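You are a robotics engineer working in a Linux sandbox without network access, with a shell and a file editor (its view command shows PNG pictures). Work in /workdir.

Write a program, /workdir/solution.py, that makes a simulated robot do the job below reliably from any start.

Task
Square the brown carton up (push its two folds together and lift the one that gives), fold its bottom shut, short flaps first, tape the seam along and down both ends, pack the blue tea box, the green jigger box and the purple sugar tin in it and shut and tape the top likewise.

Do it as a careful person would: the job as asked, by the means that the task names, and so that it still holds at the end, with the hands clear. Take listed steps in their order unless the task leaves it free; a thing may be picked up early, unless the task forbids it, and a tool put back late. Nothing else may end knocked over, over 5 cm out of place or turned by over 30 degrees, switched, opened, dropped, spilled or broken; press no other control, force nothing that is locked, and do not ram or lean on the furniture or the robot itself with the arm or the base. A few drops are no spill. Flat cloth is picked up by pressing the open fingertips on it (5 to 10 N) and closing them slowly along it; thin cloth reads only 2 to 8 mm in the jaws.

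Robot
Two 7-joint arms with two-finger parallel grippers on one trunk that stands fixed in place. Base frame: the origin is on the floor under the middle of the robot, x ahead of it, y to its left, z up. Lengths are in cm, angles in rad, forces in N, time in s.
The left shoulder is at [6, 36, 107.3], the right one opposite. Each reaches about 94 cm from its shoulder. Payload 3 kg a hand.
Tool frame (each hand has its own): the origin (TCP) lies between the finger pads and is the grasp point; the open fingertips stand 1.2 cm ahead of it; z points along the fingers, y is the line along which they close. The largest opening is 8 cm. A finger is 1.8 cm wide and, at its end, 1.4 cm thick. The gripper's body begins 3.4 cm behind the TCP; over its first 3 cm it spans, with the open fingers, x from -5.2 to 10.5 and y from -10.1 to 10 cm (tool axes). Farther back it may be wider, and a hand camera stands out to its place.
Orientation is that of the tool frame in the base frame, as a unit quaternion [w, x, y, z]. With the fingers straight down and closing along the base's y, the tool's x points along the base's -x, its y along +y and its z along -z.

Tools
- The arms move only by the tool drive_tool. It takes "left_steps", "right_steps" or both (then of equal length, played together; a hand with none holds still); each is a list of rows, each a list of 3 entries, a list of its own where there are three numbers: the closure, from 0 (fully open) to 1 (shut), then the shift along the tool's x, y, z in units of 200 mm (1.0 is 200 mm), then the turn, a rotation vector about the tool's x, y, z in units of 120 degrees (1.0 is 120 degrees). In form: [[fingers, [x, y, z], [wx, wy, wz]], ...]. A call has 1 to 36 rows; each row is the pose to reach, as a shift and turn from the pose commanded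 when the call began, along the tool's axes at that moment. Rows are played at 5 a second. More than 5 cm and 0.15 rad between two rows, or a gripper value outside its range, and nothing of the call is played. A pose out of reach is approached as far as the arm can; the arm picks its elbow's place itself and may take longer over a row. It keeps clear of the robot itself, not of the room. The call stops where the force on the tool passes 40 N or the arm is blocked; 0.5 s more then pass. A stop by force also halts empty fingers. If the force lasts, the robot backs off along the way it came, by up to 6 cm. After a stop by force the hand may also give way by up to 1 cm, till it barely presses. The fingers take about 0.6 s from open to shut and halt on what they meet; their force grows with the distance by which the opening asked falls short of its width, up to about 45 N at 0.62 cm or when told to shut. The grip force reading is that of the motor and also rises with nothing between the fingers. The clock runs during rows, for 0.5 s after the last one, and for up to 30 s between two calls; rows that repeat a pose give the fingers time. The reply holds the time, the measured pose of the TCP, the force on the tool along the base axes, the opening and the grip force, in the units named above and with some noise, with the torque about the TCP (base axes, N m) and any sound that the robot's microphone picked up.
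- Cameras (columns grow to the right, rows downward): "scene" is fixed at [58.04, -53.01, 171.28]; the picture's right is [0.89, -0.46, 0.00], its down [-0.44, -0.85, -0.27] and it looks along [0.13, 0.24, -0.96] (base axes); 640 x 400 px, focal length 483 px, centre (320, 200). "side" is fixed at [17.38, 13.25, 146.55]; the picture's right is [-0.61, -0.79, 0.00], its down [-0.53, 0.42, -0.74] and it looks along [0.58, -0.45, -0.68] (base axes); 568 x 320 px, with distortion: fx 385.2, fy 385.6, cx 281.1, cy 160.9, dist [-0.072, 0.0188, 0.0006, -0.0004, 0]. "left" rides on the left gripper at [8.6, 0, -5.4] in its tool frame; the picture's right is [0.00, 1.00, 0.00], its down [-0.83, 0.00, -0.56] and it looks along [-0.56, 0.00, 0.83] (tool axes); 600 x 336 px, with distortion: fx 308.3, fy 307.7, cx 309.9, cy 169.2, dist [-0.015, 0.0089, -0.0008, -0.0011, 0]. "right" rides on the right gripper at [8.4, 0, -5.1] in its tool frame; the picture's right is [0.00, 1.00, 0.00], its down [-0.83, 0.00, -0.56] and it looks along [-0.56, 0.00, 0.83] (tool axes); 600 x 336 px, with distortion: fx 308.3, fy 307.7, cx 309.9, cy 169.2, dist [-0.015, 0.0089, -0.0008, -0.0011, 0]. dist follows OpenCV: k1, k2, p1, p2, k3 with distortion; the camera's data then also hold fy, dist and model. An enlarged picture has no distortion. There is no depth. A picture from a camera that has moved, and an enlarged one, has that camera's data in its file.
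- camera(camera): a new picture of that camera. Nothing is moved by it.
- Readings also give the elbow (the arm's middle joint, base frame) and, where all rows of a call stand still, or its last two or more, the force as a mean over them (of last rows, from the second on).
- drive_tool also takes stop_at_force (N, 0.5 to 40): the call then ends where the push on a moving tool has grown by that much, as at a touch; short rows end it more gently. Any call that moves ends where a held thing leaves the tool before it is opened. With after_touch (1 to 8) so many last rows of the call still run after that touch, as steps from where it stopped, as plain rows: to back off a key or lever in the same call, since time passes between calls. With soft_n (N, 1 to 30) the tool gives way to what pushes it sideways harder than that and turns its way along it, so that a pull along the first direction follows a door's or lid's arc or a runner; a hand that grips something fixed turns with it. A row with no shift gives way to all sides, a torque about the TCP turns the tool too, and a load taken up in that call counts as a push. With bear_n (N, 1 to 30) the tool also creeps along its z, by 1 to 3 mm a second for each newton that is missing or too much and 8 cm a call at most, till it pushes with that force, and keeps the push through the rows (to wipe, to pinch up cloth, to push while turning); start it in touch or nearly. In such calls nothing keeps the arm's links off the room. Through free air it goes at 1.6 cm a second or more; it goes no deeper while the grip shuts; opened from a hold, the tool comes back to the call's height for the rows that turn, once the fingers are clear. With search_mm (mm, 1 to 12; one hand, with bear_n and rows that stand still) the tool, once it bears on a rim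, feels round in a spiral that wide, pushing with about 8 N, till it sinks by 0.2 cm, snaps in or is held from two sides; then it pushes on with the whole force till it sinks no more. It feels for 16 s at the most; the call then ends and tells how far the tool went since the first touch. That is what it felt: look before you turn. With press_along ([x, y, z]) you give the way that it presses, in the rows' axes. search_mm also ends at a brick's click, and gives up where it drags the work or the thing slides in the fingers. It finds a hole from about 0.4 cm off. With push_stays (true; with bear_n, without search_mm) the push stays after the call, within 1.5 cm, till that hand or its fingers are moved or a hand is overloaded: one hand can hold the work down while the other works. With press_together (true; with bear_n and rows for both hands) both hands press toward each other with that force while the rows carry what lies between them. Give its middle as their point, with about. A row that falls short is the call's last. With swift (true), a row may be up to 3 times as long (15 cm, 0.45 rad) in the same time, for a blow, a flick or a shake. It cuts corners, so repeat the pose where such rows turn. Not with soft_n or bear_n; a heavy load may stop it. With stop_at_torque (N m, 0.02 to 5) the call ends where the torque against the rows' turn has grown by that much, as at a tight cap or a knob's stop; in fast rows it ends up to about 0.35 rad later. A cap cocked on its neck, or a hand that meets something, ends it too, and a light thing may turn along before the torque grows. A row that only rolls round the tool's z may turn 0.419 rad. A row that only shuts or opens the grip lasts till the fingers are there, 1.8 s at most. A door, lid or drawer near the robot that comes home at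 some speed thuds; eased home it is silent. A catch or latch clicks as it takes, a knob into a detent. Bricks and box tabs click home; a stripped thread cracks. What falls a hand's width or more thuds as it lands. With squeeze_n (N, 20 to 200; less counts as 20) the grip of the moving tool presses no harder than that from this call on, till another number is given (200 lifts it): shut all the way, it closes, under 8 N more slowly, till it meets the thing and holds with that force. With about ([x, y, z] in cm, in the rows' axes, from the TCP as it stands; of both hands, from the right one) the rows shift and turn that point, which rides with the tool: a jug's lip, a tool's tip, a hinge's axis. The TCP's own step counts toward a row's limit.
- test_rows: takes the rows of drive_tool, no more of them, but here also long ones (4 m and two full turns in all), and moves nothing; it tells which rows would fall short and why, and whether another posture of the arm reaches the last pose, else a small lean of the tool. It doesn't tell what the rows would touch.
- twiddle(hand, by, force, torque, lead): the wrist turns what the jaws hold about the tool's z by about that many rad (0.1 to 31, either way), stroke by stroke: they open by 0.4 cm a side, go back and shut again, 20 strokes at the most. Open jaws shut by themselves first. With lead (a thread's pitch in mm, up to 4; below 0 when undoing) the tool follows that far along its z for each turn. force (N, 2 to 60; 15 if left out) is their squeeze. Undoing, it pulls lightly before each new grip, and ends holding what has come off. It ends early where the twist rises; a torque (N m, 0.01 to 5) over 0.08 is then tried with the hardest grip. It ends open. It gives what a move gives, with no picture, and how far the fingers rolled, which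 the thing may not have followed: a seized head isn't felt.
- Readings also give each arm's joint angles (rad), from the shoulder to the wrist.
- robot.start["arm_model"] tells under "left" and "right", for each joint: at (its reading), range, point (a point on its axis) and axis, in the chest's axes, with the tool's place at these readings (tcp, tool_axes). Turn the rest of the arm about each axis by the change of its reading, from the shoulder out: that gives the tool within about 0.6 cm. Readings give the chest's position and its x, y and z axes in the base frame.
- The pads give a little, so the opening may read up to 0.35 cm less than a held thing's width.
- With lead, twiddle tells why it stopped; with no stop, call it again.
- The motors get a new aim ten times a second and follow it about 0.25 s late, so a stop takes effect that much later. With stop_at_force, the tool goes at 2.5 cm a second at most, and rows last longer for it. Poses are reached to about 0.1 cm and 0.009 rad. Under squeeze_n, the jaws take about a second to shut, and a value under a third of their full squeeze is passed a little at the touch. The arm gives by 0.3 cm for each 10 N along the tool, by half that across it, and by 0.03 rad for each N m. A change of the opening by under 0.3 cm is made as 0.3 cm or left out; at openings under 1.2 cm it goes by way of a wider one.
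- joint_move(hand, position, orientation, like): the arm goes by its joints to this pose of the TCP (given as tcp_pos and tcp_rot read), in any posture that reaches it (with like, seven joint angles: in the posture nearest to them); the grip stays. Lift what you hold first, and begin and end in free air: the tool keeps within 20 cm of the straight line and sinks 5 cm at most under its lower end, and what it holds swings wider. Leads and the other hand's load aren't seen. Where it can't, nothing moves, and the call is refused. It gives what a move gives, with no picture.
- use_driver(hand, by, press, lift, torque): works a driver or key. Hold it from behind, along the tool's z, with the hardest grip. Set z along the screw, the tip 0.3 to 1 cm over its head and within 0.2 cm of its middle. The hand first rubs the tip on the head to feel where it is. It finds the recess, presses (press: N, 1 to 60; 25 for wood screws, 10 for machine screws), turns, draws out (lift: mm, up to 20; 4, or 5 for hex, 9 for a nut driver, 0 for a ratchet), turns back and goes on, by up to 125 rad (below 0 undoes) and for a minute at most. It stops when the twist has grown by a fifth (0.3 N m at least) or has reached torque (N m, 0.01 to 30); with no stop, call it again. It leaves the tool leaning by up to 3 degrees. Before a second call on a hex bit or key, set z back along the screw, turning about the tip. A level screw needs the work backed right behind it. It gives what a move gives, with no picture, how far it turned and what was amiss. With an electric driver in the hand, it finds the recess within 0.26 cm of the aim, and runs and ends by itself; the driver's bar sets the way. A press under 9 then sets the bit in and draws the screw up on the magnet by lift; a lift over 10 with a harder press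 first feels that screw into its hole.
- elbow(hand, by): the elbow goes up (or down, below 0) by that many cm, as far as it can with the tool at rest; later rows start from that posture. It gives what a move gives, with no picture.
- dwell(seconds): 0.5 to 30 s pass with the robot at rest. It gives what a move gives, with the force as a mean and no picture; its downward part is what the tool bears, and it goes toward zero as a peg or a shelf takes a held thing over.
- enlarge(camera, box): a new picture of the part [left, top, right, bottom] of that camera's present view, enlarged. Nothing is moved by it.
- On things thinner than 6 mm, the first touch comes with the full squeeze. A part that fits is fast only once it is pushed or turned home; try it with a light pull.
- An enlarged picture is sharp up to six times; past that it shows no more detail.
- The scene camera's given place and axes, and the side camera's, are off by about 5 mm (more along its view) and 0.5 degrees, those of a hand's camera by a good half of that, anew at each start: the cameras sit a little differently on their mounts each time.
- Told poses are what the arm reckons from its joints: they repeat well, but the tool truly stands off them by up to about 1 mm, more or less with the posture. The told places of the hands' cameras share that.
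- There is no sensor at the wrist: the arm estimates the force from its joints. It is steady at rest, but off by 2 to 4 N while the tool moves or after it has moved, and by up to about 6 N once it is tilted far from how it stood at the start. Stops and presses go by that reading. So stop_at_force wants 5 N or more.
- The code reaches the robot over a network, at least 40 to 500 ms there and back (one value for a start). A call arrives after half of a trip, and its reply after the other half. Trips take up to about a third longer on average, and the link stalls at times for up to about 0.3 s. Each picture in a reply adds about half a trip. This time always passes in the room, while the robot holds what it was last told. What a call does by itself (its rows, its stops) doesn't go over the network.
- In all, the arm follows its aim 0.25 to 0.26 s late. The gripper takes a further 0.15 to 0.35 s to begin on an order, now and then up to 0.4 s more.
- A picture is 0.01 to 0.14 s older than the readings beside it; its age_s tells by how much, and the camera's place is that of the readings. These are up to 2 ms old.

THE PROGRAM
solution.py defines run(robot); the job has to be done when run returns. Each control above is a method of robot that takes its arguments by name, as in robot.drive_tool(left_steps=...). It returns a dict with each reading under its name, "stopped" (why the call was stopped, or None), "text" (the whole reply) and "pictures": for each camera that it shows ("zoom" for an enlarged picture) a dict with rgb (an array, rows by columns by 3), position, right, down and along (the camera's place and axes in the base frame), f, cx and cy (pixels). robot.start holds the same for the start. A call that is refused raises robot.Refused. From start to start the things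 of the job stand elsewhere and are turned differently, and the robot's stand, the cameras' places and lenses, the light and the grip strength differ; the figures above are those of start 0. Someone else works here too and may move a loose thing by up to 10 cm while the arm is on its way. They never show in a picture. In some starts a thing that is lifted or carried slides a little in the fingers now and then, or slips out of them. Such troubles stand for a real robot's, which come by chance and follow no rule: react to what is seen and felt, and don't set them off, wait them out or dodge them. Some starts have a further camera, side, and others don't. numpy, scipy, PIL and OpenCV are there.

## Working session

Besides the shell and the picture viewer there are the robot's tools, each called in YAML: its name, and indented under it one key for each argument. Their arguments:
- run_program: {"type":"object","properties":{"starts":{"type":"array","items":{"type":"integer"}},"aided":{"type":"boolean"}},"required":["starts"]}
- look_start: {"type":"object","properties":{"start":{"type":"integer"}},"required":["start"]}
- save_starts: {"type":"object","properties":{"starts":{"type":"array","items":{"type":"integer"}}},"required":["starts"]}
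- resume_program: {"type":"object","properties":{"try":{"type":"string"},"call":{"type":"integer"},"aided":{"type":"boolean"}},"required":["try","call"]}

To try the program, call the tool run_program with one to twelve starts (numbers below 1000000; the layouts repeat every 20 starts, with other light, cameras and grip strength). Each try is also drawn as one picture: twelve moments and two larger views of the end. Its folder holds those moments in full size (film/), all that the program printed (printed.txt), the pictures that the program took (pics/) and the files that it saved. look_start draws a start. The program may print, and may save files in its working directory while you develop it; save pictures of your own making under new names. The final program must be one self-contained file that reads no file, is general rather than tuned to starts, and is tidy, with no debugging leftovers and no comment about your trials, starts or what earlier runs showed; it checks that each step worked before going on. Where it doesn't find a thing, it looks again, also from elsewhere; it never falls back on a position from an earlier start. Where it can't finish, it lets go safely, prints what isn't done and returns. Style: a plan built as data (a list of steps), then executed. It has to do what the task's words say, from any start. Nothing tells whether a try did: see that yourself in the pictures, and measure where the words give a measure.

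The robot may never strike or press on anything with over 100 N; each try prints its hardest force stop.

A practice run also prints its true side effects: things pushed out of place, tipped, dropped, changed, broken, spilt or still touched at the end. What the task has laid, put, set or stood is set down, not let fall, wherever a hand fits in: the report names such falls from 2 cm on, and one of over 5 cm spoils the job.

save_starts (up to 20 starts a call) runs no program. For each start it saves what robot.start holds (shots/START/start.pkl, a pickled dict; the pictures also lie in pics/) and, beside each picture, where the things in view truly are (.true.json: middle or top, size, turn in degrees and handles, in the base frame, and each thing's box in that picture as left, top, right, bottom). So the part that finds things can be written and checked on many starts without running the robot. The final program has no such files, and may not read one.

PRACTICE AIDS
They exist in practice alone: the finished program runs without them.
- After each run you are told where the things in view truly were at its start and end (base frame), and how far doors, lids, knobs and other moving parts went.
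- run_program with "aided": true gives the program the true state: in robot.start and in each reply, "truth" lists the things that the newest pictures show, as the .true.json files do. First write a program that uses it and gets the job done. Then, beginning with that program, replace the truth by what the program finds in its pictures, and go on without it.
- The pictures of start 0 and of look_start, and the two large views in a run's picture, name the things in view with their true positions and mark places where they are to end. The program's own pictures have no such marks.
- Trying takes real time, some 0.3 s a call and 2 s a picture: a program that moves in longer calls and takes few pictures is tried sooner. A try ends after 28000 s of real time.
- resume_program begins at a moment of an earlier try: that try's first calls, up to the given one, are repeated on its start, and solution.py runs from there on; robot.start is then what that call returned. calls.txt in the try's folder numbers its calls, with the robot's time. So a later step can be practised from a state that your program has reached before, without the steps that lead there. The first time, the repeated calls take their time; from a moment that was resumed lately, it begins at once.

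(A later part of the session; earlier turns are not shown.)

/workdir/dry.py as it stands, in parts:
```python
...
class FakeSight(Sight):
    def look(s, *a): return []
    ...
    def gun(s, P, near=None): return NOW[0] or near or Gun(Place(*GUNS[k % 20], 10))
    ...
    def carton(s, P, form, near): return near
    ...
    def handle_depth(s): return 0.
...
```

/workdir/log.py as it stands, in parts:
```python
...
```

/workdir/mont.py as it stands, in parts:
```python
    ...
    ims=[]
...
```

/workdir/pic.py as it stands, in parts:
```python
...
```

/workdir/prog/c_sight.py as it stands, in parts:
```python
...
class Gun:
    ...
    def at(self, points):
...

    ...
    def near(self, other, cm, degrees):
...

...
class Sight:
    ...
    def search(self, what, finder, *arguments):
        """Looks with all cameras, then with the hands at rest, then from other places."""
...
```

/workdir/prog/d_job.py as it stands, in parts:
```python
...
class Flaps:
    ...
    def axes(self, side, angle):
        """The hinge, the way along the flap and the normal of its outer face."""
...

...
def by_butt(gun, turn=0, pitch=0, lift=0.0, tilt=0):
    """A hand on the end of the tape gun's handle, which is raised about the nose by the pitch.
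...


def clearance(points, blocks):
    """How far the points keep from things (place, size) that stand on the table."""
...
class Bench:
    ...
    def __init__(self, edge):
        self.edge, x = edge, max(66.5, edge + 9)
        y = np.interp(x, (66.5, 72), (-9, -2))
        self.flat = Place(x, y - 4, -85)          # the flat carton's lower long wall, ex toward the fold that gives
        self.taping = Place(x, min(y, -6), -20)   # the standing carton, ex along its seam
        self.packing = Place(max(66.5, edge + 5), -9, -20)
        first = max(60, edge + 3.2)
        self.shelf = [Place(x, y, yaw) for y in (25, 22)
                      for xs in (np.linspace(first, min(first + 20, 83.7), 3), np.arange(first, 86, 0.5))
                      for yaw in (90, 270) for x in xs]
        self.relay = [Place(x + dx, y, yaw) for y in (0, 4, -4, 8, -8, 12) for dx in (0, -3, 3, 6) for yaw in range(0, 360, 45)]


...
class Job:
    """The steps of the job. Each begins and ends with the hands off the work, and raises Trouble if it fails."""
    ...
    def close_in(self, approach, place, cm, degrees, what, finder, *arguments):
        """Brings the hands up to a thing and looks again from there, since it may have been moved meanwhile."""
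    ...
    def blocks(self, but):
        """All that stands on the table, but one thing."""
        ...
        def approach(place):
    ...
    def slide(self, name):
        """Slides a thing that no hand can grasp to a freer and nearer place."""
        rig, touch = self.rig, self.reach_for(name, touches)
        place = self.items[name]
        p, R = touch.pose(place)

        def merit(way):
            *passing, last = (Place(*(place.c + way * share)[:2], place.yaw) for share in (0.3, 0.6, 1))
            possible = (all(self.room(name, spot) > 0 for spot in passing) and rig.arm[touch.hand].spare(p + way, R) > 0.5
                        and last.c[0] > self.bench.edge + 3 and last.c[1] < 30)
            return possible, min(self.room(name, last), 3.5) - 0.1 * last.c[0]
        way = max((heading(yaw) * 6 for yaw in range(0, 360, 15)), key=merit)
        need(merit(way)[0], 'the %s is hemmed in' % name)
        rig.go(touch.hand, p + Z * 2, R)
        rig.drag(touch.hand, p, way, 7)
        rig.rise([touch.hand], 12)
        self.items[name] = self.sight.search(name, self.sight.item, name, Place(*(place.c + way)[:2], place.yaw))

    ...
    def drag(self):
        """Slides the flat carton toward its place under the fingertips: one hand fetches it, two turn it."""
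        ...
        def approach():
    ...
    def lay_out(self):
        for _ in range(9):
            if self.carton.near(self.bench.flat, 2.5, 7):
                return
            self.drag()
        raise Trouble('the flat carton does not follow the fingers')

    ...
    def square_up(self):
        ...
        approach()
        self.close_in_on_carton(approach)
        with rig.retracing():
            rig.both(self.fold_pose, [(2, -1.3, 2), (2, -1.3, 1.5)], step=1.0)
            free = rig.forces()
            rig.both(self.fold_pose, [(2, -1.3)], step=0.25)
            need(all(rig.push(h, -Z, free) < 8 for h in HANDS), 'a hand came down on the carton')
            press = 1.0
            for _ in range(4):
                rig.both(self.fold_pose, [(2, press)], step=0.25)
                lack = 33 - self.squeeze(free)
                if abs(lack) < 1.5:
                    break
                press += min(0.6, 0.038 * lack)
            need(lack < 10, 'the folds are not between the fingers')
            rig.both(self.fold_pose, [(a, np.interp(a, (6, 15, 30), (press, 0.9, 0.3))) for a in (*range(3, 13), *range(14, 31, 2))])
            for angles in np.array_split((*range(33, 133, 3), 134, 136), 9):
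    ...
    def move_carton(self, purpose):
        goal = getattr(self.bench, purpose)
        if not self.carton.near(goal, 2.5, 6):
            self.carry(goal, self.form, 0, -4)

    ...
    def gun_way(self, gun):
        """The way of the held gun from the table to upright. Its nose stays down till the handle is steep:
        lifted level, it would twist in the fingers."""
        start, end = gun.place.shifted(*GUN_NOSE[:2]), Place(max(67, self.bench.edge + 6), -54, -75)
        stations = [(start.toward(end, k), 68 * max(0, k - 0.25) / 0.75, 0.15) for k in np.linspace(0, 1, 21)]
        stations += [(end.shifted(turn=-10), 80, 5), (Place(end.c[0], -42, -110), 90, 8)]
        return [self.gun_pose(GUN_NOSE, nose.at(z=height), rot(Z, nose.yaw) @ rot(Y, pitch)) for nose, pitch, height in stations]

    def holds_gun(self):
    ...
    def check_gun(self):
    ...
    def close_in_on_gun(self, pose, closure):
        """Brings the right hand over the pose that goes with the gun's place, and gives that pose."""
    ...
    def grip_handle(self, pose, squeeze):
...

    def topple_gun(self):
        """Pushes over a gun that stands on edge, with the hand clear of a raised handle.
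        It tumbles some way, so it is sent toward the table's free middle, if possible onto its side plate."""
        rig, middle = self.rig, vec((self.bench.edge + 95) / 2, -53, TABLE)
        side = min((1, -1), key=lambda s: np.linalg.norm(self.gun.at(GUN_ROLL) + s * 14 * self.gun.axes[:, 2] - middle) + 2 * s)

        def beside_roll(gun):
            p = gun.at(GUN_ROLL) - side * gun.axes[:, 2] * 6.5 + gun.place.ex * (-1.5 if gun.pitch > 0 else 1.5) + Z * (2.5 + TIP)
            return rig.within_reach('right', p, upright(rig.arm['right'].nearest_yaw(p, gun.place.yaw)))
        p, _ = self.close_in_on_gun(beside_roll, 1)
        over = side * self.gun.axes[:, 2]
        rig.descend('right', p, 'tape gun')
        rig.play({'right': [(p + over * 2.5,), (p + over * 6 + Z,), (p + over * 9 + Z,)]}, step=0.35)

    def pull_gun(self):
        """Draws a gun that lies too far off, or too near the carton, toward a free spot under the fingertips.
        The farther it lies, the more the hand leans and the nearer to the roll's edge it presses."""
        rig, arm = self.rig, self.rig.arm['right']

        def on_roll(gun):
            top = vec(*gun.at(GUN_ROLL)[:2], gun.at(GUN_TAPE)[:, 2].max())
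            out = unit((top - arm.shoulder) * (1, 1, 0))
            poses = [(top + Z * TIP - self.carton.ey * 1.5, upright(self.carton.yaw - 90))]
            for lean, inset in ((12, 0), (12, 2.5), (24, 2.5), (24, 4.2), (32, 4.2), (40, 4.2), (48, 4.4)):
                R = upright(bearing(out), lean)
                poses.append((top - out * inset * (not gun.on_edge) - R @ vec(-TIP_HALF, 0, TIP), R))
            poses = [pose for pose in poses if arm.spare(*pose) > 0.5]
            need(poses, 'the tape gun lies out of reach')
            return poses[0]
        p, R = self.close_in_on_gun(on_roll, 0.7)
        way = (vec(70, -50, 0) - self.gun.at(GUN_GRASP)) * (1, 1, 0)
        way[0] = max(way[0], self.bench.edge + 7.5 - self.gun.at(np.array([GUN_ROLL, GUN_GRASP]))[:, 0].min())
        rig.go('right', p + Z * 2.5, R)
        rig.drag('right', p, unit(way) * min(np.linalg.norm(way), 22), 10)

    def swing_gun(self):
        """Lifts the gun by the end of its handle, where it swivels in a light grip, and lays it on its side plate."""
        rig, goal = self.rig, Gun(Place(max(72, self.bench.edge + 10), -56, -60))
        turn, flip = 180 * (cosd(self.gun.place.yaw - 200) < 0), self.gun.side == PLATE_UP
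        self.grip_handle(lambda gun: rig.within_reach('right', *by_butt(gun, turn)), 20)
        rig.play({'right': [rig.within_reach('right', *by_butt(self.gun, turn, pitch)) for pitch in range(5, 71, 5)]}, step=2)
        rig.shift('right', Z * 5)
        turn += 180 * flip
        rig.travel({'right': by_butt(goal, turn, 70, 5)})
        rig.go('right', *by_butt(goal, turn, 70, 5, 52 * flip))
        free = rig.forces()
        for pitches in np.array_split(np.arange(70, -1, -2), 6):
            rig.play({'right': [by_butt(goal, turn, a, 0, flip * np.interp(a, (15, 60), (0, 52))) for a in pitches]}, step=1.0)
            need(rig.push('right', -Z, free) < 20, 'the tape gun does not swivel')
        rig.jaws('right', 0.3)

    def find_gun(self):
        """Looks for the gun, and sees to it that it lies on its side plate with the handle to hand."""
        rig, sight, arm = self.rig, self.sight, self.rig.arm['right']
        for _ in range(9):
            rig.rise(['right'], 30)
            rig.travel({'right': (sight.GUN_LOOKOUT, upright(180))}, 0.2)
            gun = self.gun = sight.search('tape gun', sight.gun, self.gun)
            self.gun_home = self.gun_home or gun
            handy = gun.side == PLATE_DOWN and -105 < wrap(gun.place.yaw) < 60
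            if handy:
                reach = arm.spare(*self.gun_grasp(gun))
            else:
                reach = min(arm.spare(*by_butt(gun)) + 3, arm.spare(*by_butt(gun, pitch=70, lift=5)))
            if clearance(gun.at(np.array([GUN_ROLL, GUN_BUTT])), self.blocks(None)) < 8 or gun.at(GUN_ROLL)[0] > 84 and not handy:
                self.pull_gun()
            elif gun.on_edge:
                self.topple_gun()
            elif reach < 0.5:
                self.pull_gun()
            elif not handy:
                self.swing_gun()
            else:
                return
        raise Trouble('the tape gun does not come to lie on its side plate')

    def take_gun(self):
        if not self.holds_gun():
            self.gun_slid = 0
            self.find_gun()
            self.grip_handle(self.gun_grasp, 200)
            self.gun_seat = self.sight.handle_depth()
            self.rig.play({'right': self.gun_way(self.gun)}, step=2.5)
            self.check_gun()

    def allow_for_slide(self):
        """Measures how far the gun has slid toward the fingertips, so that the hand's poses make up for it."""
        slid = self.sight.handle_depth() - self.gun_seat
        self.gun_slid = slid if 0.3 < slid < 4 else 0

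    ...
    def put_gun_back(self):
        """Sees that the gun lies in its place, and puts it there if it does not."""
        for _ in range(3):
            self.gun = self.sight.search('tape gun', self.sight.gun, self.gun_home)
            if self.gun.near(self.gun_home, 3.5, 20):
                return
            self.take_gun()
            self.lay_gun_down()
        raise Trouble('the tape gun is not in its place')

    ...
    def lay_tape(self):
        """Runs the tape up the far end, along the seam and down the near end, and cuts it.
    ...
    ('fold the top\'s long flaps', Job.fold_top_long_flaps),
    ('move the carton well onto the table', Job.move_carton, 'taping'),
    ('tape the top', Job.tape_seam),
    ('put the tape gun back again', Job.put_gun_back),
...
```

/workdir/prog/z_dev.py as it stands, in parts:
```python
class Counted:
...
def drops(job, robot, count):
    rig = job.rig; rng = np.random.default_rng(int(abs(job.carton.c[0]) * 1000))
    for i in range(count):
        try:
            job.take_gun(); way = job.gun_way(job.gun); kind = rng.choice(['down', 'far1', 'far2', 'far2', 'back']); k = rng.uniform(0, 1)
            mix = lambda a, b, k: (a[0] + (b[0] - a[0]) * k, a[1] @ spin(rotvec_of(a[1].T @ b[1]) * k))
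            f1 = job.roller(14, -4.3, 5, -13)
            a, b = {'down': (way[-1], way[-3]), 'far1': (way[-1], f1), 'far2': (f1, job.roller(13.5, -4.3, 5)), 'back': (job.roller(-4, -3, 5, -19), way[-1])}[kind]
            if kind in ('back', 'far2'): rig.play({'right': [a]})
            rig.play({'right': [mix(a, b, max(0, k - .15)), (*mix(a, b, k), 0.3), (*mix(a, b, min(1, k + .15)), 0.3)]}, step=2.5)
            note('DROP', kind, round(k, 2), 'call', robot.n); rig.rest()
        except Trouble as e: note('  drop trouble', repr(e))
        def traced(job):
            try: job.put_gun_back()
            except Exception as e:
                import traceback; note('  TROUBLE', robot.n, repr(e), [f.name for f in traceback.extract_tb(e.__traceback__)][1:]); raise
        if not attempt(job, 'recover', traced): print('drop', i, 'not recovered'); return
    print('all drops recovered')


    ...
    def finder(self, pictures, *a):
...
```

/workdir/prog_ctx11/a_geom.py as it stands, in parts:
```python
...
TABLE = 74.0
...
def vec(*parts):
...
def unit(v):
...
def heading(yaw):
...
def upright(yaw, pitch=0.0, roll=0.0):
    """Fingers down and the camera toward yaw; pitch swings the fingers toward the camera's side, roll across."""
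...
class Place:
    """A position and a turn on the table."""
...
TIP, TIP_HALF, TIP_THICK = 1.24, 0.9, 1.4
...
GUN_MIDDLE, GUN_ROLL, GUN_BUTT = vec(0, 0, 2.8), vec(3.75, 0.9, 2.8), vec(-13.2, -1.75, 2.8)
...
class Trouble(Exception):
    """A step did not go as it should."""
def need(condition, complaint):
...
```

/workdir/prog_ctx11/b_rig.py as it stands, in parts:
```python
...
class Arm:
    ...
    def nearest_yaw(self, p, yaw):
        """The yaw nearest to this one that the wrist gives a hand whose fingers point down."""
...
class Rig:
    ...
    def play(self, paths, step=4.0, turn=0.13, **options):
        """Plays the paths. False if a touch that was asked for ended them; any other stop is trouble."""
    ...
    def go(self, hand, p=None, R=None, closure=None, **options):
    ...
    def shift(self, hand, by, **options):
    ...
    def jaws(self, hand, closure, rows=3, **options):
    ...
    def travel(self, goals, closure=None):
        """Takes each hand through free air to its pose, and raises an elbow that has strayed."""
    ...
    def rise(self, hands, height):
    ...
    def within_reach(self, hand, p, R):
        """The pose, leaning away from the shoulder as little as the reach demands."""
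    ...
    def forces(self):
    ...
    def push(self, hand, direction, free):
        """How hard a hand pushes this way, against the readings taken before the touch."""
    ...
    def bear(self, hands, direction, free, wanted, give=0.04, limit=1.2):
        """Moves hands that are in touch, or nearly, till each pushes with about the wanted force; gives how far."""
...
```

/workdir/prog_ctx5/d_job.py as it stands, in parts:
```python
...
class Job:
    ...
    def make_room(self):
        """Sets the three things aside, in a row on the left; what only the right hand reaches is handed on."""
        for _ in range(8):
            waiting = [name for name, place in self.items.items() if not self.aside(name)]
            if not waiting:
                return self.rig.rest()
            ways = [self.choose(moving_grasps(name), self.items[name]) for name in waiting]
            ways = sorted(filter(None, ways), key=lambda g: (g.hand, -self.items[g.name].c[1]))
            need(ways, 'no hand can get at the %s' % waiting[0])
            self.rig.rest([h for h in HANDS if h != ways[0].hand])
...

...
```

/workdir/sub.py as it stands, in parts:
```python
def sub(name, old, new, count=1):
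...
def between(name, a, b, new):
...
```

View /workdir/v/m.png

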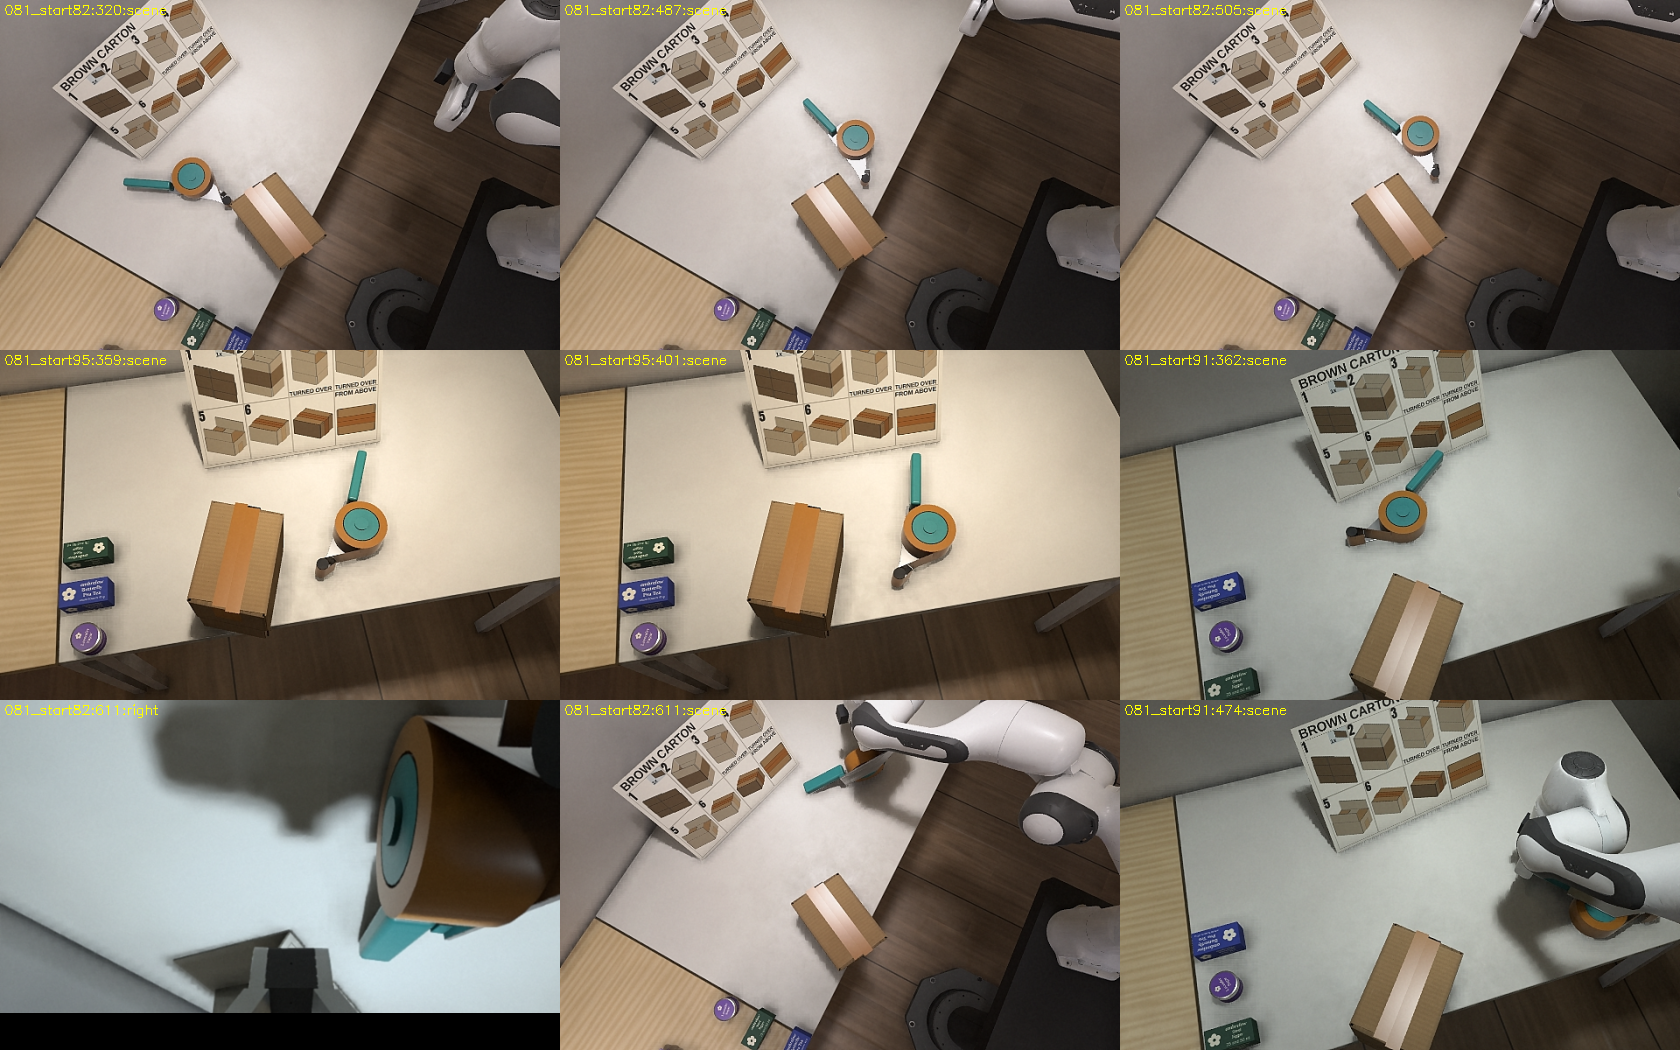

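```bash
cd /workdir && python3 pic.py 081_start91:314:scene 081_start91:339:scene 081_start91:351:scene 081_start80:330:scene 081_start82:332:scene 081_start82:332:right cols=3 w=520; python3 log.py 081_start95 428 431 right | cut -c1-170;  python3 log.py 081_start82 326 339 right q | cut -c1-170; python3 log.py 081_start91 330 338 right | cut -c1-170; cat dry.py | head -90
```

```text
428 swing_gun/grip_handle/jaws | r 86.4 -42.1 77.0 F -2 1 1 w2.23  
429 take_gun/find_gun/swing_gun | r 83.7 -42.6 89.3 F -1 0 -1 w2.37  stopped in row 11 (right hand): the held thing lef
430 drops/let_go/shift | r 84.3 -44.5 91.3 F -2 2 0 w0.00  
431 drops/let_go/rise | r 78.8 -43.9 116.8 F -1 0 -1 w0.00  
326 approach/hover/travel | r 88.6 -10.2 101.1 q 0.09 1.03 0.46 0.81 -0.47 0.95 -2.99  
328 close_in/approach/hover | r 88.6 -10.2 86.6 q 0.20 1.17 0.20 0.89 -0.25 0.68 -3.04  
333 take_gun/find_gun/pull_gun | r 88.2 -9.9 83.1 q 0.21 1.23 0.19 0.87 -0.26 0.64 -3.04  
334 find_gun/pull_gun/drag | r 88.8 -9.6 81.3 q 0.21 1.31 0.20 0.78 -0.26 0.63 -3.05  stopped in row 16 (right hand): the arm was blocke
335 pull_gun/drag/bear | r 88.9 -9.4 81.4 q 0.21 1.31 0.20 0.78 -0.26 0.62 -3.05  
336 pull_gun/drag/bear | r 89.0 -9.3 81.5 q 0.22 1.32 0.20 0.76 -0.26 0.62 -3.05  
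337 pull_gun/drag/bear | r 89.1 -9.2 81.6 q 0.22 1.33 0.20 0.75 -0.26 0.62 -3.05  
338 pull_gun/drag/bear | r 89.2 -9.2 81.6 q 0.22 1.33 0.20 0.74 -0.26 0.62 -3.05  stopped in row 1 (right hand): the arm was blocked
339 let_go/rest/rise | r 89.2 -9.3 100.8 q 0.19 1.02 0.26 0.82 -0.26 0.87 -3.05  
330 take_gun/grip_handle/jaws | r 71.9 -62.3 76.9 F -0 -0 1 w2.20  
332 drops/take_gun | r 68.9 -45.8 101.7 F -3 -3 -5 w2.20  
333 drops | r 76.8 -27.0 105.1 F -3 -2 -6 w2.20  
334 drops | r 80.2 -17.6 105.2 F -3 -4 -1 w5.61 thud 
335 drops/rest/travel | r 44.0 -46.0 106.0 F 0 -0 -1 w5.61  
"""kinematic dry run: python3 dry.py starts..."""
import sys, pickle, copy, time
import lay
G = {}
for n in ('a_geom', 'b_rig', 'c_sight', 'd_job'): exec(compile(open('/workdir/prog/%s.py' % n).read(), n, 'exec'), G)
globals().update({k: v for k, v in G.items() if not k.startswith('__')})
SOFT = ("do not shut", 'fingers', 'press on', 'between', 'tape', 'does not go')
def soft_need(c, msg):
    if not c and ('reach' in msg or 'side plate' in msg or not any(w in msg for w in SOFT)): raise Trouble(msg)
G['need'] = soft_need
BOXES = [((-3.2, 3.2), (-10, 10), (-9.5, -3.4)), ((6.7, 10.5), (-2.1, 2.1), (-7.5, -3.4)), ((-6.5, -3.2), (-2.1, 2.1), (-9, -4.5)), ((-4.5, 4.5), (-4.5, 4.5), (-25, -9.5))]
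PTS = np.array([(x, y, z) for bx, by, bz in BOXES for x in np.linspace(*bx, 3) for y in np.linspace(*by, 5) for z in np.linspace(*bz, 4)])
def boxdist(P):
    return min(np.linalg.norm(np.maximum(np.abs(P - np.mean(b, 1)) - np.diff(b, axis=1)[:, 0] / 2, 0), axis=1).min() for b in BOXES)
class Fake:
    class Refused(Exception): pass
    def __init__(s, k):
        s.start = pickle.load(open('/workdir/shots/%d/start.pkl' % k, 'rb')); s.r = dict(s.start); s.r['stopped'] = None
        chest = np.array(s.start['chest position']); s.arm = {h: Arm(s.start['arm_model'][h], chest) for h in HANDS}
        s.q = {h: np.array(s.start[h + '_joint angles']) for h in HANDS}; s.cmd = {}
        for h in HANDS:
            w, x, y, z = s.start[h + '_tcp_rot']; s.cmd[h] = (np.array(s.start[h + '_tcp_pos']), Rotation.from_quat([x, y, z, w]).as_matrix())
        s.reset(); s.calls = s.rows = 0
    def reset(s): s.worst = (0,); s.gap = (99,); s.wr = (99,); s.low = (99,); s.margin = (9,); s.spare = (99,)
    def dwell(s, seconds): return s.r
    def elbow(s, hand, by):
        A = s.arm[hand]; q = s.q[hand]; p, R = s.cmd[hand]; z0 = A.forward(q)[2][3][2]; s.calls += 1
        for _ in range(80):
            now, _, P, ax = A.forward(q); n = np.linalg.svd(np.vstack([np.cross(ax, now - P).T / 30, ax.T]))[2][-1]
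            c = [A.solve(p, R, q + d * .04 * n, .03) for d in (1, -1)]; c = [(A.forward(k)[2][3][2] * np.sign(by), k) for k, m in c if m < .1]
            if not c: break
            z, k = max(c, key=lambda a: a[0])
            if z < P[3][2] * np.sign(by) + .005 or abs(P[3][2] - z0) > abs(by): break
            q = k
        s.q[hand] = q; s.r[hand + '_joint angles'] = q.tolist(); s.r[hand + '_elbow'] = A.forward(q)[2][3].tolist(); return s.r
    def drive_tool(s, **kw):
        s.calls += 1; base = dict(s.cmd); hs = [h for h in HANDS if h + '_steps' in kw]
        line = [f.f_lineno for f in frames() if f.f_code.co_filename == 'd_job'][0]
        for i in range(len(kw[hs[0] + '_steps'])):
            s.rows += 1
            for h in hs:
                g, d, w = kw[h + '_steps'][i]; p0, R0 = base[h]
                p, R = p0 + R0 @ np.array(d) * 20, R0 @ spin(np.array(w) * math.radians(120)); s.cmd[h] = (p, R); A = s.arm[h]
                s.q[h], m = A.solve(p, R, s.q[h], .03)
                if opt.get('rows') == str(i_step[0]): print('       ', h, np.round(p, 1), np.round(s.q[h], 2), round(m, 1), line)
                s.worst = max(s.worst, (round(float(m), 2), h, line, np.round(s.q[h], 2).tolist())); s.spare = min(s.spare, (round(float(A.spare(p, R)), 1), h, line))
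                mg = np.minimum(s.q[h] - A.low, A.high - s.q[h]); s.margin = min(s.margin, (round(float(mg.min()), 2), h, 'q%d' % (mg.argmin() + 1), line))
                s.low = min(s.low, (round(float((p + PTS @ R.T)[:, 2].min()) - 74, 1), h, line))
                x, y, z, w = Rotation.from_matrix(R).as_quat()
                s.r.update({h + '_tcp_pos': p.tolist(), h + '_tcp_rot': [w, x, y, z], h + '_joint angles': s.q[h].tolist(), h + '_width': 8 * (1 - g), h + '_elbow': A.forward(s.q[h])[2][3].tolist()})
            (pl, Rl), (pr, Rr) = s.cmd['left'], s.cmd['right']
            s.wr = min(s.wr, (round(float(np.linalg.norm(pl - 21 * Rl[:, 2] - pr + 21 * Rr[:, 2])), 1), line))
            if np.linalg.norm(pl - pr) < 45: s.gap = min(s.gap, (round(float(boxdist((pl + PTS @ Rl.T - pr) @ Rr)), 1), line))
        return s.r
def frames():
    f = sys._getframe()
    while f: yield f; f = f.f_back
class FakeSight(Sight):
    def look(s, *a): return []
    def item(s, P, name, near=None):
        if near: return near
        t = T[name]; return Place(*t['centre'][:2], 0 if name == TIN else t['yaw'])
    def gun(s, P, near=None): return NOW[0] or near or Gun(Place(*GUNS[k % 20], 10))
    def flat(s, P, near=None): return near or Place(*T['brown carton']['centre'][:2], T['brown carton']['yaw'])
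    def table_edge(s, P): return float(opt.get('edge', EDGE.get(k, 52.5)))
    def carton(s, P, form, near): return near
    def prefers(s, *a): return 1
    def taped(s, *a): return 1
    def handle_depth(s): return 0.
    def inside(s, P, name, c): return 99 * (name in getattr(s, 'packed', ()))
GUNS = [(75,-70),(75,-65),(80,-70),(75,-60),(75,-65),(75,-60),(80,-60),(75,-65),(75,-65),(75,-70),(75,-65),(75,-60),(75,-60),(80,-60),(75,-70),(85,-60),(80,-60),(75,-60),(75,-60),(75,-60)]
EDGE = {2: 57, 6: 57.5, 13: 57.75, 15: 62.5, 16: 57.25}
G['Sight'] = FakeSight; Job.check_hold = lambda s: None; Job.holds_gun = lambda s: s.rig.closure['right'] == 1 and s.held is None
Job.squeeze = lambda s, free: 33 if s.rig.aim['right'][0][2] < 76 else 0
Rig.bear = lambda s, hands, *a, **k: dict.fromkeys(hands, 0.)
take0, set0 = Job.take, Job.set_down
def take(s, name, *a, **k):
    g = take0(s, name, *a, **k); 't' in sys.argv and print('     take', name, s.items[name], g.hand, 'turn', g.turn, 'skew', g.skew, 'pitch', g.pitch, 'roll', g.roll, 'back', g.back, end=' '); return g
def set_down(s): n = s.held.name; set0(s); 't' in sys.argv and print('->', s.items[n])
Job.take, Job.set_down = take, set_down
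low0 = Job.lower_in
def lower_in(s, g, along): low0(s, g, along); s.sight.packed = getattr(s.sight, 'packed', ()) + (g.name,)
Job.lower_in = lower_in
i_step = [0]; NOW = [None]
opt = dict(a.split('=') for a in sys.argv[1:] if '=' in a)
if 'top' in opt:
    init0 = Bench.__init__
    def init(s, edge):
        init0(s, edge); v = [float(a) for a in opt['top'].split(',')]; s.packing = Place(s.packing.c[0], v[1] if len(v) > 1 else s.packing.c[1], v[0])
    Bench.__init__ = init
```

View /workdir/v/m.png

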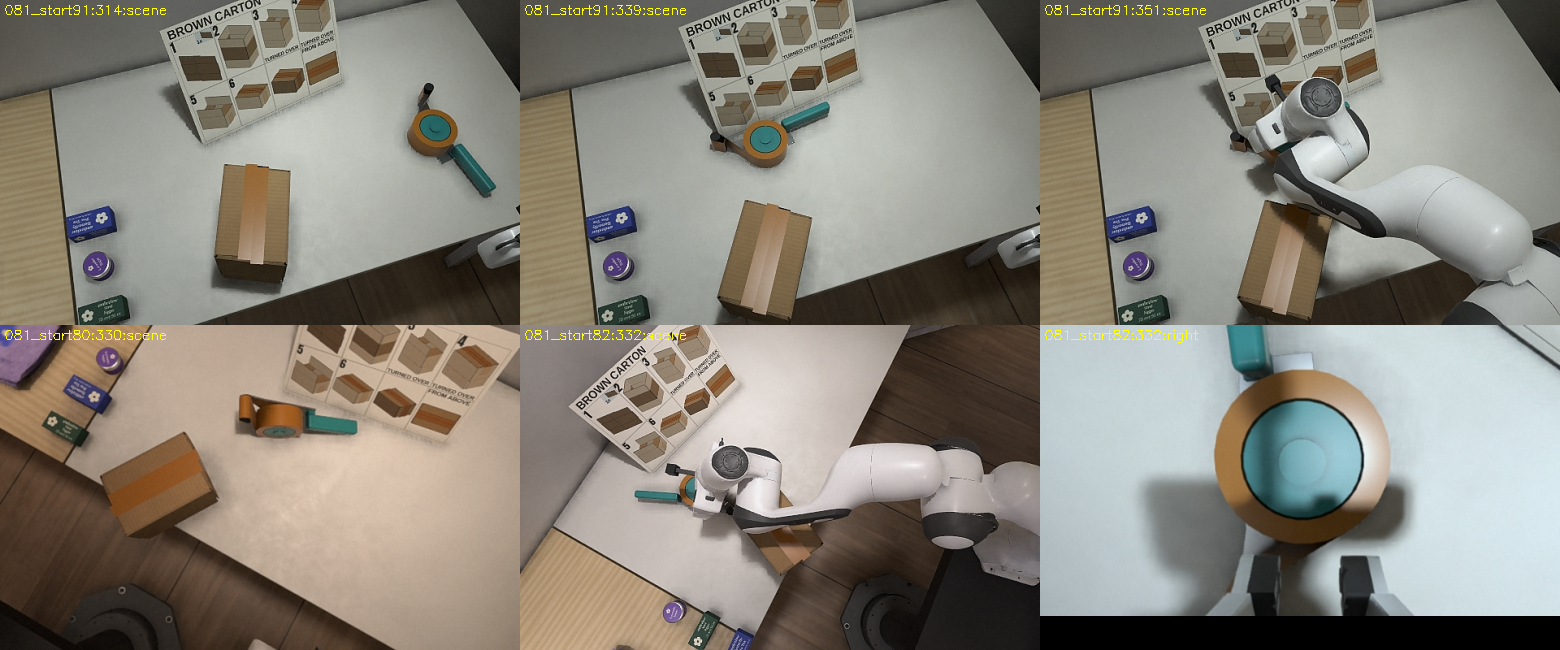

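```bash
cd /workdir && cp -r prog prog_ctx12 && cat sub.py && sed -n 90,140p dry.py
python3 - <<'EOF'
from sub import *
between('d', "    def close_in(self, approach", "    def close_in_on_carton", '''    def close_in(self, approach, place, cm, degrees, what, finder, *arguments):
        """Brings the hands up to a thing and looks again from there, since it may have been moved meanwhile.
        Where the hands hide it, it has to be seen twice in the same place from elsewhere."""
        confirmed = False
        for _ in range(6):
            approach(place)
            seen = finder(self.sight.look(), *arguments, place)
            if seen.near(place, cm, degrees) if seen else confirmed:
                return seen or place
            found = seen or self.sight.search(what, finder, *arguments, place)
            place, confirmed = found, found.near(place, cm, degrees)
        raise Trouble('the %s does not stay where it is seen' % what)

''')
between('b', "    def drag(self, hand, p, by, force):", None, '''    def drag(self, hand, p, force, *stations):
        """Presses the fingertips on what is expected at p, and draws it through these offsets."""
        free = self.forces()
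        self.go(hand, p - Z * 1.5, step=0.25, stop_at_force=7)
        self.bear([hand], -Z, free, force)
        self.play({hand: [(self.aim[hand][0] + offset,) for offset in stations]}, step=1.0)
''') if False else None
EOF
tail -8 prog/b_rig.py; grep -n "def close_in" -A14 prog/d_job.py | head -30
```

```text
def sub(name, old, new, count=1):
    path = '/workdir/prog/%s.py' % {'a': 'a_geom', 'b': 'b_rig', 'c': 'c_sight', 'd': 'd_job', 'e': 'e_run', 'z': 'z_dev'}[name]
    s = open(path).read()
    assert old in s, (path, old[:70])
    open(path, 'w').write(s.replace(old, new, count))
def between(name, a, b, new):
    path = '/workdir/prog/%s.py' % {'a': 'a_geom', 'b': 'b_rig', 'c': 'c_sight', 'd': 'd_job', 'e': 'e_run', 'z': 'z_dev'}[name]
    s = open(path).read(); i = s.index(a); j = s.index(b, i)
    open(path, 'w').write(s[:i] + new + s[j:])
    Bench.__init__ = init
if 'gun' in sys.argv:
    k = 0; n = bad = 0
    t0, s0 = Job.topple_gun, Job.swing_gun
    def topple(s): t0(s); g = s.gun; NOW[0] = Gun(Place(*(g.middle - g.axes[:, 2] * 7)[:2], g.place.yaw))
    def swing(s): s0(s); NOW[0] = Gun(Place(max(72, s.bench.edge + 12), -56, -60))
    p0 = Job.pull_gun
    d0 = Rig.drag; BY = [0]
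    def drag(s, hand, p, by, f): BY[0] = by; d0(s, hand, p, by, f)
    Rig.drag = drag
    def pull(s): p0(s); g = s.gun; NOW[0] = Gun(Place(*(g.middle + BY[0])[:2], g.place.yaw), g.lie)
    Job.topple_gun, Job.swing_gun, Job.pull_gun = topple, swing, pull
    for lie, (x, y), yaw in itertools.product(LIES[:4] + LIES[-1:], ((64, -40), (72, -52), (64, -64), (82, -40), (73, -26), (94, -28), (90, -55)), range(-170, 180, 60)):
        r = Fake(0); job = Job(r); job.bench = Bench(float(opt.get('edge', 52))); job.carton = job.bench.taping; job.form = Standing(BOTTOM_UP, SQUARE, SHUT); job.gun_home = Gun(Place(75, -65, 10)); job.clear_hands(); r.reset(); NOW[0] = Gun(Place(max(x, job.bench.edge + 6), y, yaw), lie); n += 1
        try: job.take_gun(); e = ''
        except Trouble as t: import traceback; e = '%s %s' % (t, [f.name for f in traceback.extract_tb(t.__traceback__)][3:6])
        if e or r.worst[0] > .3: bad += 1; print(lie[:2], x, y, yaw, e, r.worst if r.worst[0] > .3 else '')
    print(bad, 'of', n)
for k in [int(a) for a in sys.argv[1:] if a.isdigit()]:
    T = lay.truth(k); r = Fake(k); job = Job(r); print('START', k)
    for i, (words, action, *args) in enumerate(PLAN[:int(opt.get('last', 99)) + 1]):
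        r.reset(); t = time.time(); i_step[0] = i
        if i == 2 and 'skip' in opt: pass
        try: action(job, *args)
        except Trouble as e: print('  TROUBLE', i, words, e); break
        F = lambda t: ' '.join(str(v)[:5] if isinstance(v, str) else str(v) for v in t)
        out = [('miss', r.worst, r.worst[0] > .15), ('gap', r.gap, r.gap[0] < .8), ('wrists', r.wr, r.wr[0] < 21.5), ('low', r.low, r.low[0] < .7 and i != 2), ('margin', r.margin, r.margin[0] < .1), ('spare', r.spare, r.spare[0] < .3)]
        out = ['%s %s' % (n, F(t)) for n, t, bad in out if bad or 'v' in sys.argv]
        if out: print('  %d %s:' % (i, words[:16]), ' | '.join(out))
        if r.worst[0] > 2: break
    print('  calls', r.calls, 'rows', r.rows)
        return moved

    def drag(self, hand, p, by, force):
        """Presses the fingertips on what is expected at p, and draws it along."""
        free = self.forces()
        self.go(hand, p - Z * 1.5, step=0.25, stop_at_force=7)
        self.bear([hand], -Z, free, force)
        self.shift(hand, by, step=1.0)
180:    def close_in(self, approach, place, cm, degrees, what, finder, *arguments):
181-        """Brings the hands up to a thing and looks again from there, since it may have been moved meanwhile.
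182-        Where the hands hide it, it has to be seen twice in the same place from elsewhere."""
183-        confirmed = False
184-        for _ in range(6):
185-            approach(place)
186-            seen = finder(self.sight.look(), *arguments, place)
187-            if seen.near(place, cm, degrees) if seen else confirmed:
188-                return seen or place
189-            found = seen or self.sight.search(what, finder, *arguments, place)
190-            place, confirmed = found, found.near(place, cm, degrees)
191-        raise Trouble('the %s does not stay where it is seen' % what)
192-
193:    def close_in_on_carton(self, approach, cm=1.2, degrees=5):
194-        def to(place):
195-            self.carton = place
196-            approach()
197-        self.carton = self.close_in(to, self.carton, cm, degrees, 'carton', self.sight.carton, self.form)
198-
199-    def confirm(self, complaint, form, place=None):
200-        """Checks that the carton has come to this form and place."""
201-        place = place or self.carton
202-        if not self.looks_like(form, place):
203-            self.rig.rest()
204-            need(self.looks_like(form, place), complaint)
205-        self.form, self.carton = form, place
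206-        self.carton = self.sight.carton(self.sight.pictures, form, place) or self.sight.search('carton', self.sight.carton, form, place)
207-
--
731:    def close_in_on_gun(self, pose, closure):
```

```bash
cd /workdir && python3 - <<'EOF'
from sub import *
sub('b', '''    def drag(self, hand, p, by, force):
        """Presses the fingertips on what is expected at p, and draws it along."""''', '''    def drag(self, hand, p, force, *offsets):
        """Presses the fingertips on what is expected at p, and draws it along."""''')
sub('b', "        self.shift(hand, by, step=1.0)\n", "        self.play({hand: [(self.aim[hand][0] + offset,) for offset in offsets]}, step=1.0)\n")
sub('d', "rig.drag(touch.hand, p, way, 7)", "rig.drag(touch.hand, p, 7, way)")
between('d', "    def topple_gun(self):", "    def pull_gun(self):", '''    def topple_gun(self):
        """Rolls a gun that stands on edge over under the fingertips, with the hand's camera at its low end.
        It tumbles some way, so it is sent toward the table's free middle, if possible onto its side plate."""
        rig, middle = self.rig, vec((self.bench.edge + 95) / 2, -53, TABLE)
        side = min((1, -1), key=lambda s: np.linalg.norm(self.gun.at(GUN_ROLL) + s * 14 * self.gun.axes[:, 2] - middle) + 2 * s)

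        def on_rim(gun):
            low = gun.place.yaw + 180 * (gun.pitch > 0)
            p = gun.at(GUN_ROLL) + side * gun.axes[:, 2] * 1.8 + heading(low) + Z * (5.1 + TIP)
            return rig.within_reach('right', p, upright(rig.arm['right'].nearest_yaw(p, low)))
        p, _ = self.close_in_on_gun(on_rim, 1)
        over = side * self.gun.axes[:, 2]
        rig.go('right', p + Z * 2)
        rig.drag('right', p, 7, *(over * along + Z * up for along, up in ((1.6, 0.1), (3.5, -0.1), (5.5, -0.6), (7.5, -1.6), (10, 2))))

''')
sub('d', "poses = [(top + Z * TIP - self.carton.ey * 1.5, upright(self.carton.yaw - 90))]\n            for lean, inset in ((12, 0), (12, 2.5), (24, 2.5),",
         "poses = [(top + Z * TIP - self.carton.ey * 3 * (not gun.on_edge), upright(self.carton.yaw - 90))]\n            for lean, inset in ((12, 2.5), (24, 2.5),")
sub('d', "rig.drag('right', p, unit(way) * min(np.linalg.norm(way), 22), 10)", "rig.drag('right', p, 10, unit(way) * min(np.linalg.norm(way), 22))")
between('d', "        rig.play({'right': [rig.within_reach('right', *by_butt(self.gun, turn, pitch))", "    def find_gun(self):", '''        try:
            rig.play({'right': [rig.within_reach('right', *by_butt(self.gun, turn, pitch)) for pitch in range(5, 71, 5)]}, step=2)
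            rig.shift('right', Z * 5)
            turn += 180 * flip
            rig.travel({'right': by_butt(goal, turn, 70, 5)})
            rig.go('right', *by_butt(goal, turn, 70, 5, 52 * flip))
            free = rig.forces()
            for pitches in np.array_split(np.arange(70, -1, -2), 6):
                rig.play({'right': [by_butt(goal, turn, a, 0, flip * np.interp(a, (15, 60), (0, 52))) for a in pitches]}, step=1.0)
                need(rig.push('right', -Z, free) < 20, 'the tape gun does not swivel')
        finally:
            rig.jaws('right', 0.3)

''')
sub('d', "        for _ in range(9):\n            rig.rise(['right'], 30)", "        for _ in range(12):\n            rig.rise(['right'], 30)")
sub('d', '''            if clearance(gun.at(np.array([GUN_ROLL, GUN_BUTT])), self.blocks(None)) < 8 or gun.at(GUN_ROLL)[0] > 84 and not handy:
''', '''            beyond = gun.at(GUN_ROLL) - self.carton.c
            if beyond[0] > 14 and beyond[1] > -14 and not self.carton.near(self.bench.aside, 5, 20):
                self.move_carton('aside')
            elif clearance(gun.at(np.array([GUN_ROLL, GUN_BUTT])), self.blocks(None)) < 8 or gun.at(GUN_ROLL)[0] > 84 and not handy:
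''')
between('d', "    def take_gun(self):", "    def allow_for_slide(self):", '''    def take_gun(self):
        self.gun_slid = 0
        self.grip_handle(self.gun_grasp, 200)
        self.gun_seat = self.sight.handle_depth()
        self.rig.play({'right': self.gun_way(self.gun)}, step=2.5)
        self.check_gun()

''')
sub('d', "                return\n            self.take_gun()\n", "                return\n            self.find_gun()\n            self.take_gun()\n")
sub('d', '''            self.take_gun()
            self.lay_tape()
''', '''            if not self.holds_gun():
                self.find_gun()
                self.move_carton('taping')
                self.take_gun()
            self.lay_tape()
''')
sub('d', '''        goal = getattr(self.bench, purpose)
''', '''        goal = getattr(self.bench, purpose)
        self.carton = self.sight.search('carton', self.sight.carton, self.form, self.carton)
''')
sub('d', "        self.packing = Place(max(66.5, edge + 5), -9, -20)\n", "        self.packing = Place(max(66.5, edge + 5), -9, -20)\n        self.aside = Place(x, 4, -20)             # out of the way of the right arm\n")
sub('d', "    ('move the carton well onto the table', Job.move_carton, 'taping'),\n", "")
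sub('d', "Place(max(67, self.bench.edge + 6), -54, -75)", "Place(max(69, self.bench.edge + 11), -54, -75)")
sub('e', "range(4)", "range(8)")
sub('z', "job.take_gun(); way", "job.find_gun(); job.move_carton('taping'); job.take_gun(); way")
s = open('dry.py').read()
s = s.replace("def drag(s, hand, p, by, f): BY[0] = by; d0(s, hand, p, by, f)", "def drag(s, hand, p, f, *by): BY[0] = by[-1]; d0(s, hand, p, f, *by)")
s = s.replace("try: job.take_gun(); e = ''", "try: job.find_gun(); job.move_carton('taping'); job.take_gun(); e = ''")
s = s.replace("(94, -28), (90, -55))", "(94, -28), (90, -55), (92, -10))")
open('dry.py', 'w').write(s)
EOF
(python3 dry.py 0 15 2 > /tmp/d1.txt 2>&1 &); timeout 550 python3 dry.py gun | cut -c1-220 | tail -40; cat /tmp/d1.txt | cut -c1-200
```

```text
(90, 6.5) 94 -28 -110  (3.7, 'right', 765, [-0.17, 1.26, 0.0, 0.56, -0.0, 1.3, 1.72])
(90, 6.5) 94 -28 10 the tape gun lies out of reach ['pull_gun', 'close_in_on_gun', 'close_in'] 
(90, 6.5) 92 -10 -110  (5.27, 'right', 765, [-0.0, 1.24, 0.0, 0.61, -0.0, 1.27, 1.7])
(90, 6.5) 92 -10 10 the tape gun lies out of reach ['pull_gun', 'close_in_on_gun', 'close_in'] 
(90, 6.5) 92 -10 70 the tape gun lies out of reach ['pull_gun', 'close_in_on_gun', 'close_in'] 
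(-90, 21.5) 94 -28 10 the tape gun lies out of reach ['pull_gun', 'close_in_on_gun', 'close_in'] 
(-90, 21.5) 94 -28 70  (2.93, 'right', 765, [-0.09, 1.27, 0.0, 0.56, -0.0, 1.3, -1.31])
(-90, 21.5) 92 -10 -50 the tape gun lies out of reach ['pull_gun', 'close_in_on_gun', 'close_in'] 
(-90, 21.5) 92 -10 10 the tape gun lies out of reach ['pull_gun', 'close_in_on_gun', 'close_in'] 
(-90, 21.5) 92 -10 70 the tape gun lies out of reach ['pull_gun', 'close_in_on_gun', 'close_in'] 
(-90, -48.5) 82 -40 10  (14.44, 'right', 811, [-0.34, 1.18, -1.65, 0.13, 1.58, 2.25, -0.5])
(-90, -48.5) 94 -28 70  (17.82, 'right', 811, [-0.3, 1.2, -1.36, 0.13, 1.58, 2.13, 0.81])
(-90, -48.5) 92 -10 10 the tape gun lies out of reach ['pull_gun', 'close_in_on_gun', 'close_in'] 
(-90, -48.5) 92 -10 70  (7.0, 'right', 765, [0.06, 1.28, 0.0, 0.55, -0.0, 1.28, 1.7])
14 of 240
START 0
  calls 317 rows 2681
START 15
  7 tape the bottom: miss 37.6 right 884 [0.28, 1.53, -0.05, 0.13, 1.57, 1.63, 1.04] | margin 0.03 right q4 838 | spare -2.3 right 838
  calls 170 rows 1419
START 2
  calls 303 rows 2638
```

```bash
cd /workdir && sed -n '765p;811p;838p;884p' prog/d_job.py; python3 dry.py 15 last=7 rows=7 | awk '$NF==838' | tail -26 | cut -c1-140
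```

```text
        rig.drag('right', p, 7, *(over * along + Z * up for along, up in ((1.6, 0.1), (3.5, -0.1), (5.5, -0.6), (7.5, -1.6), (10, 2))))
            rig.travel({'right': (sight.GUN_LOOKOUT, upright(180))}, 0.2)
        self.rig.play({'right': self.gun_way(self.gun)}, step=2.5)
        self.rig.play({'right': [self.roller(*station) for station in stations]}, step=step)
        right [ 77.4 -56.8  77.1] [-0.2   0.99 -0.11  1.35  0.16  0.74 -0.33] 0.0 838
        right [ 76.4 -55.   77.1] [-0.16  0.94 -0.13  1.44  0.18  0.7  -0.24] 0.0 838
        right [ 75.5 -53.2  77.1] [-0.12  0.91 -0.15  1.52  0.19  0.66 -0.16] 0.0 838
        right [ 75.  -51.5  78.6] [-0.08  0.88 -0.17  1.5   0.19  0.79 -0.06] 0.0 838
        right [ 74.6 -49.9  80.1] [-0.05  0.87 -0.19  1.46  0.2   0.92  0.03] 0.0 838
        right [ 74.5 -48.5  81.6] [-0.05  0.88 -0.19  1.39  0.21  1.06  0.12] 0.0 838
        right [ 74.5 -47.3  83. ] [-0.05  0.89 -0.19  1.31  0.24  1.2   0.2 ] 0.0 838
        right [ 74.6 -46.2  84.4] [-0.06  0.93 -0.18  1.21  0.27  1.34  0.27] 0.0 838
        right [ 74.8 -45.4  85.7] [-0.09  0.97 -0.17  1.08  0.3   1.47  0.35] 0.0 838
        right [ 75.1 -44.9  87. ] [-0.12  1.03 -0.15  0.94  0.35  1.61  0.43] 0.0 838
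        right [ 75.4 -44.6  88.1] [-0.16  1.12 -0.12  0.77  0.4   1.75  0.52] 0.0 838
        right [ 75.7 -44.5  89.2] [-0.26  1.28  0.07  0.46  0.32  1.91  0.67] 0.2 838
        right [ 76.  -44.7  90.2] [-0.34  1.37  0.36  0.33  0.14  1.99  0.8 ] 1.2 838
        right [ 76.1 -45.1  91.1] [-0.4   1.39  0.54  0.33  0.06  2.02  0.9 ] 2.1 838
        right [ 76.2 -45.7  91.9] [-0.45  1.41  0.66  0.33  0.03  2.03  0.98] 2.4 838
        right [ 76.1 -46.5  92.5] [-0.5   1.44  0.77  0.33  0.02  2.04  1.06] 2.5 838
        right [ 75.8 -47.5  93.1] [-0.55  1.46  0.86  0.33  0.02  2.03  1.13] 2.2 838
        right [ 75.3 -48.7  93.5] [-0.59  1.49  0.95  0.33  0.03  2.02  1.18] 1.2 838
        right [ 75.7 -50.2  95.3] [-0.65  1.49  1.05  0.37  0.02  2.01  1.25] 1.9 838
        right [ 76.2 -51.7  97.1] [-0.69  1.51  1.14  0.37  0.02  2.    1.31] 2.4 838
        right [ 76.6 -53.2  98.9] [-0.72  1.53  1.23  0.37  0.02  1.99  1.37] 2.6 838
        right [ 76.3 -51.3  99.6] [-0.59  1.58  1.25  0.13  0.07  2.    1.41] 0.3 838
        right [ 76.  -49.5 100.3] [-0.57  1.58  1.19  0.13  0.19  1.93  1.44] 3.1 838
        right [ 75.7 -47.6 101. ] [-0.54  1.57  0.81  0.13  0.62  1.88  1.45] 5.9 838
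        right [ 75.5 -45.8 101.7] [-0.47  1.55  0.14  0.13  1.34  1.84  1.45] 8.6 838
  7 tape the bottom: miss 37.6 right 884 [0.28, 1.53, -0.05, 0.13, 1.57, 1.63, 1.04] | margin 0.03 right q4 838 | spare -2.3 right 838
```

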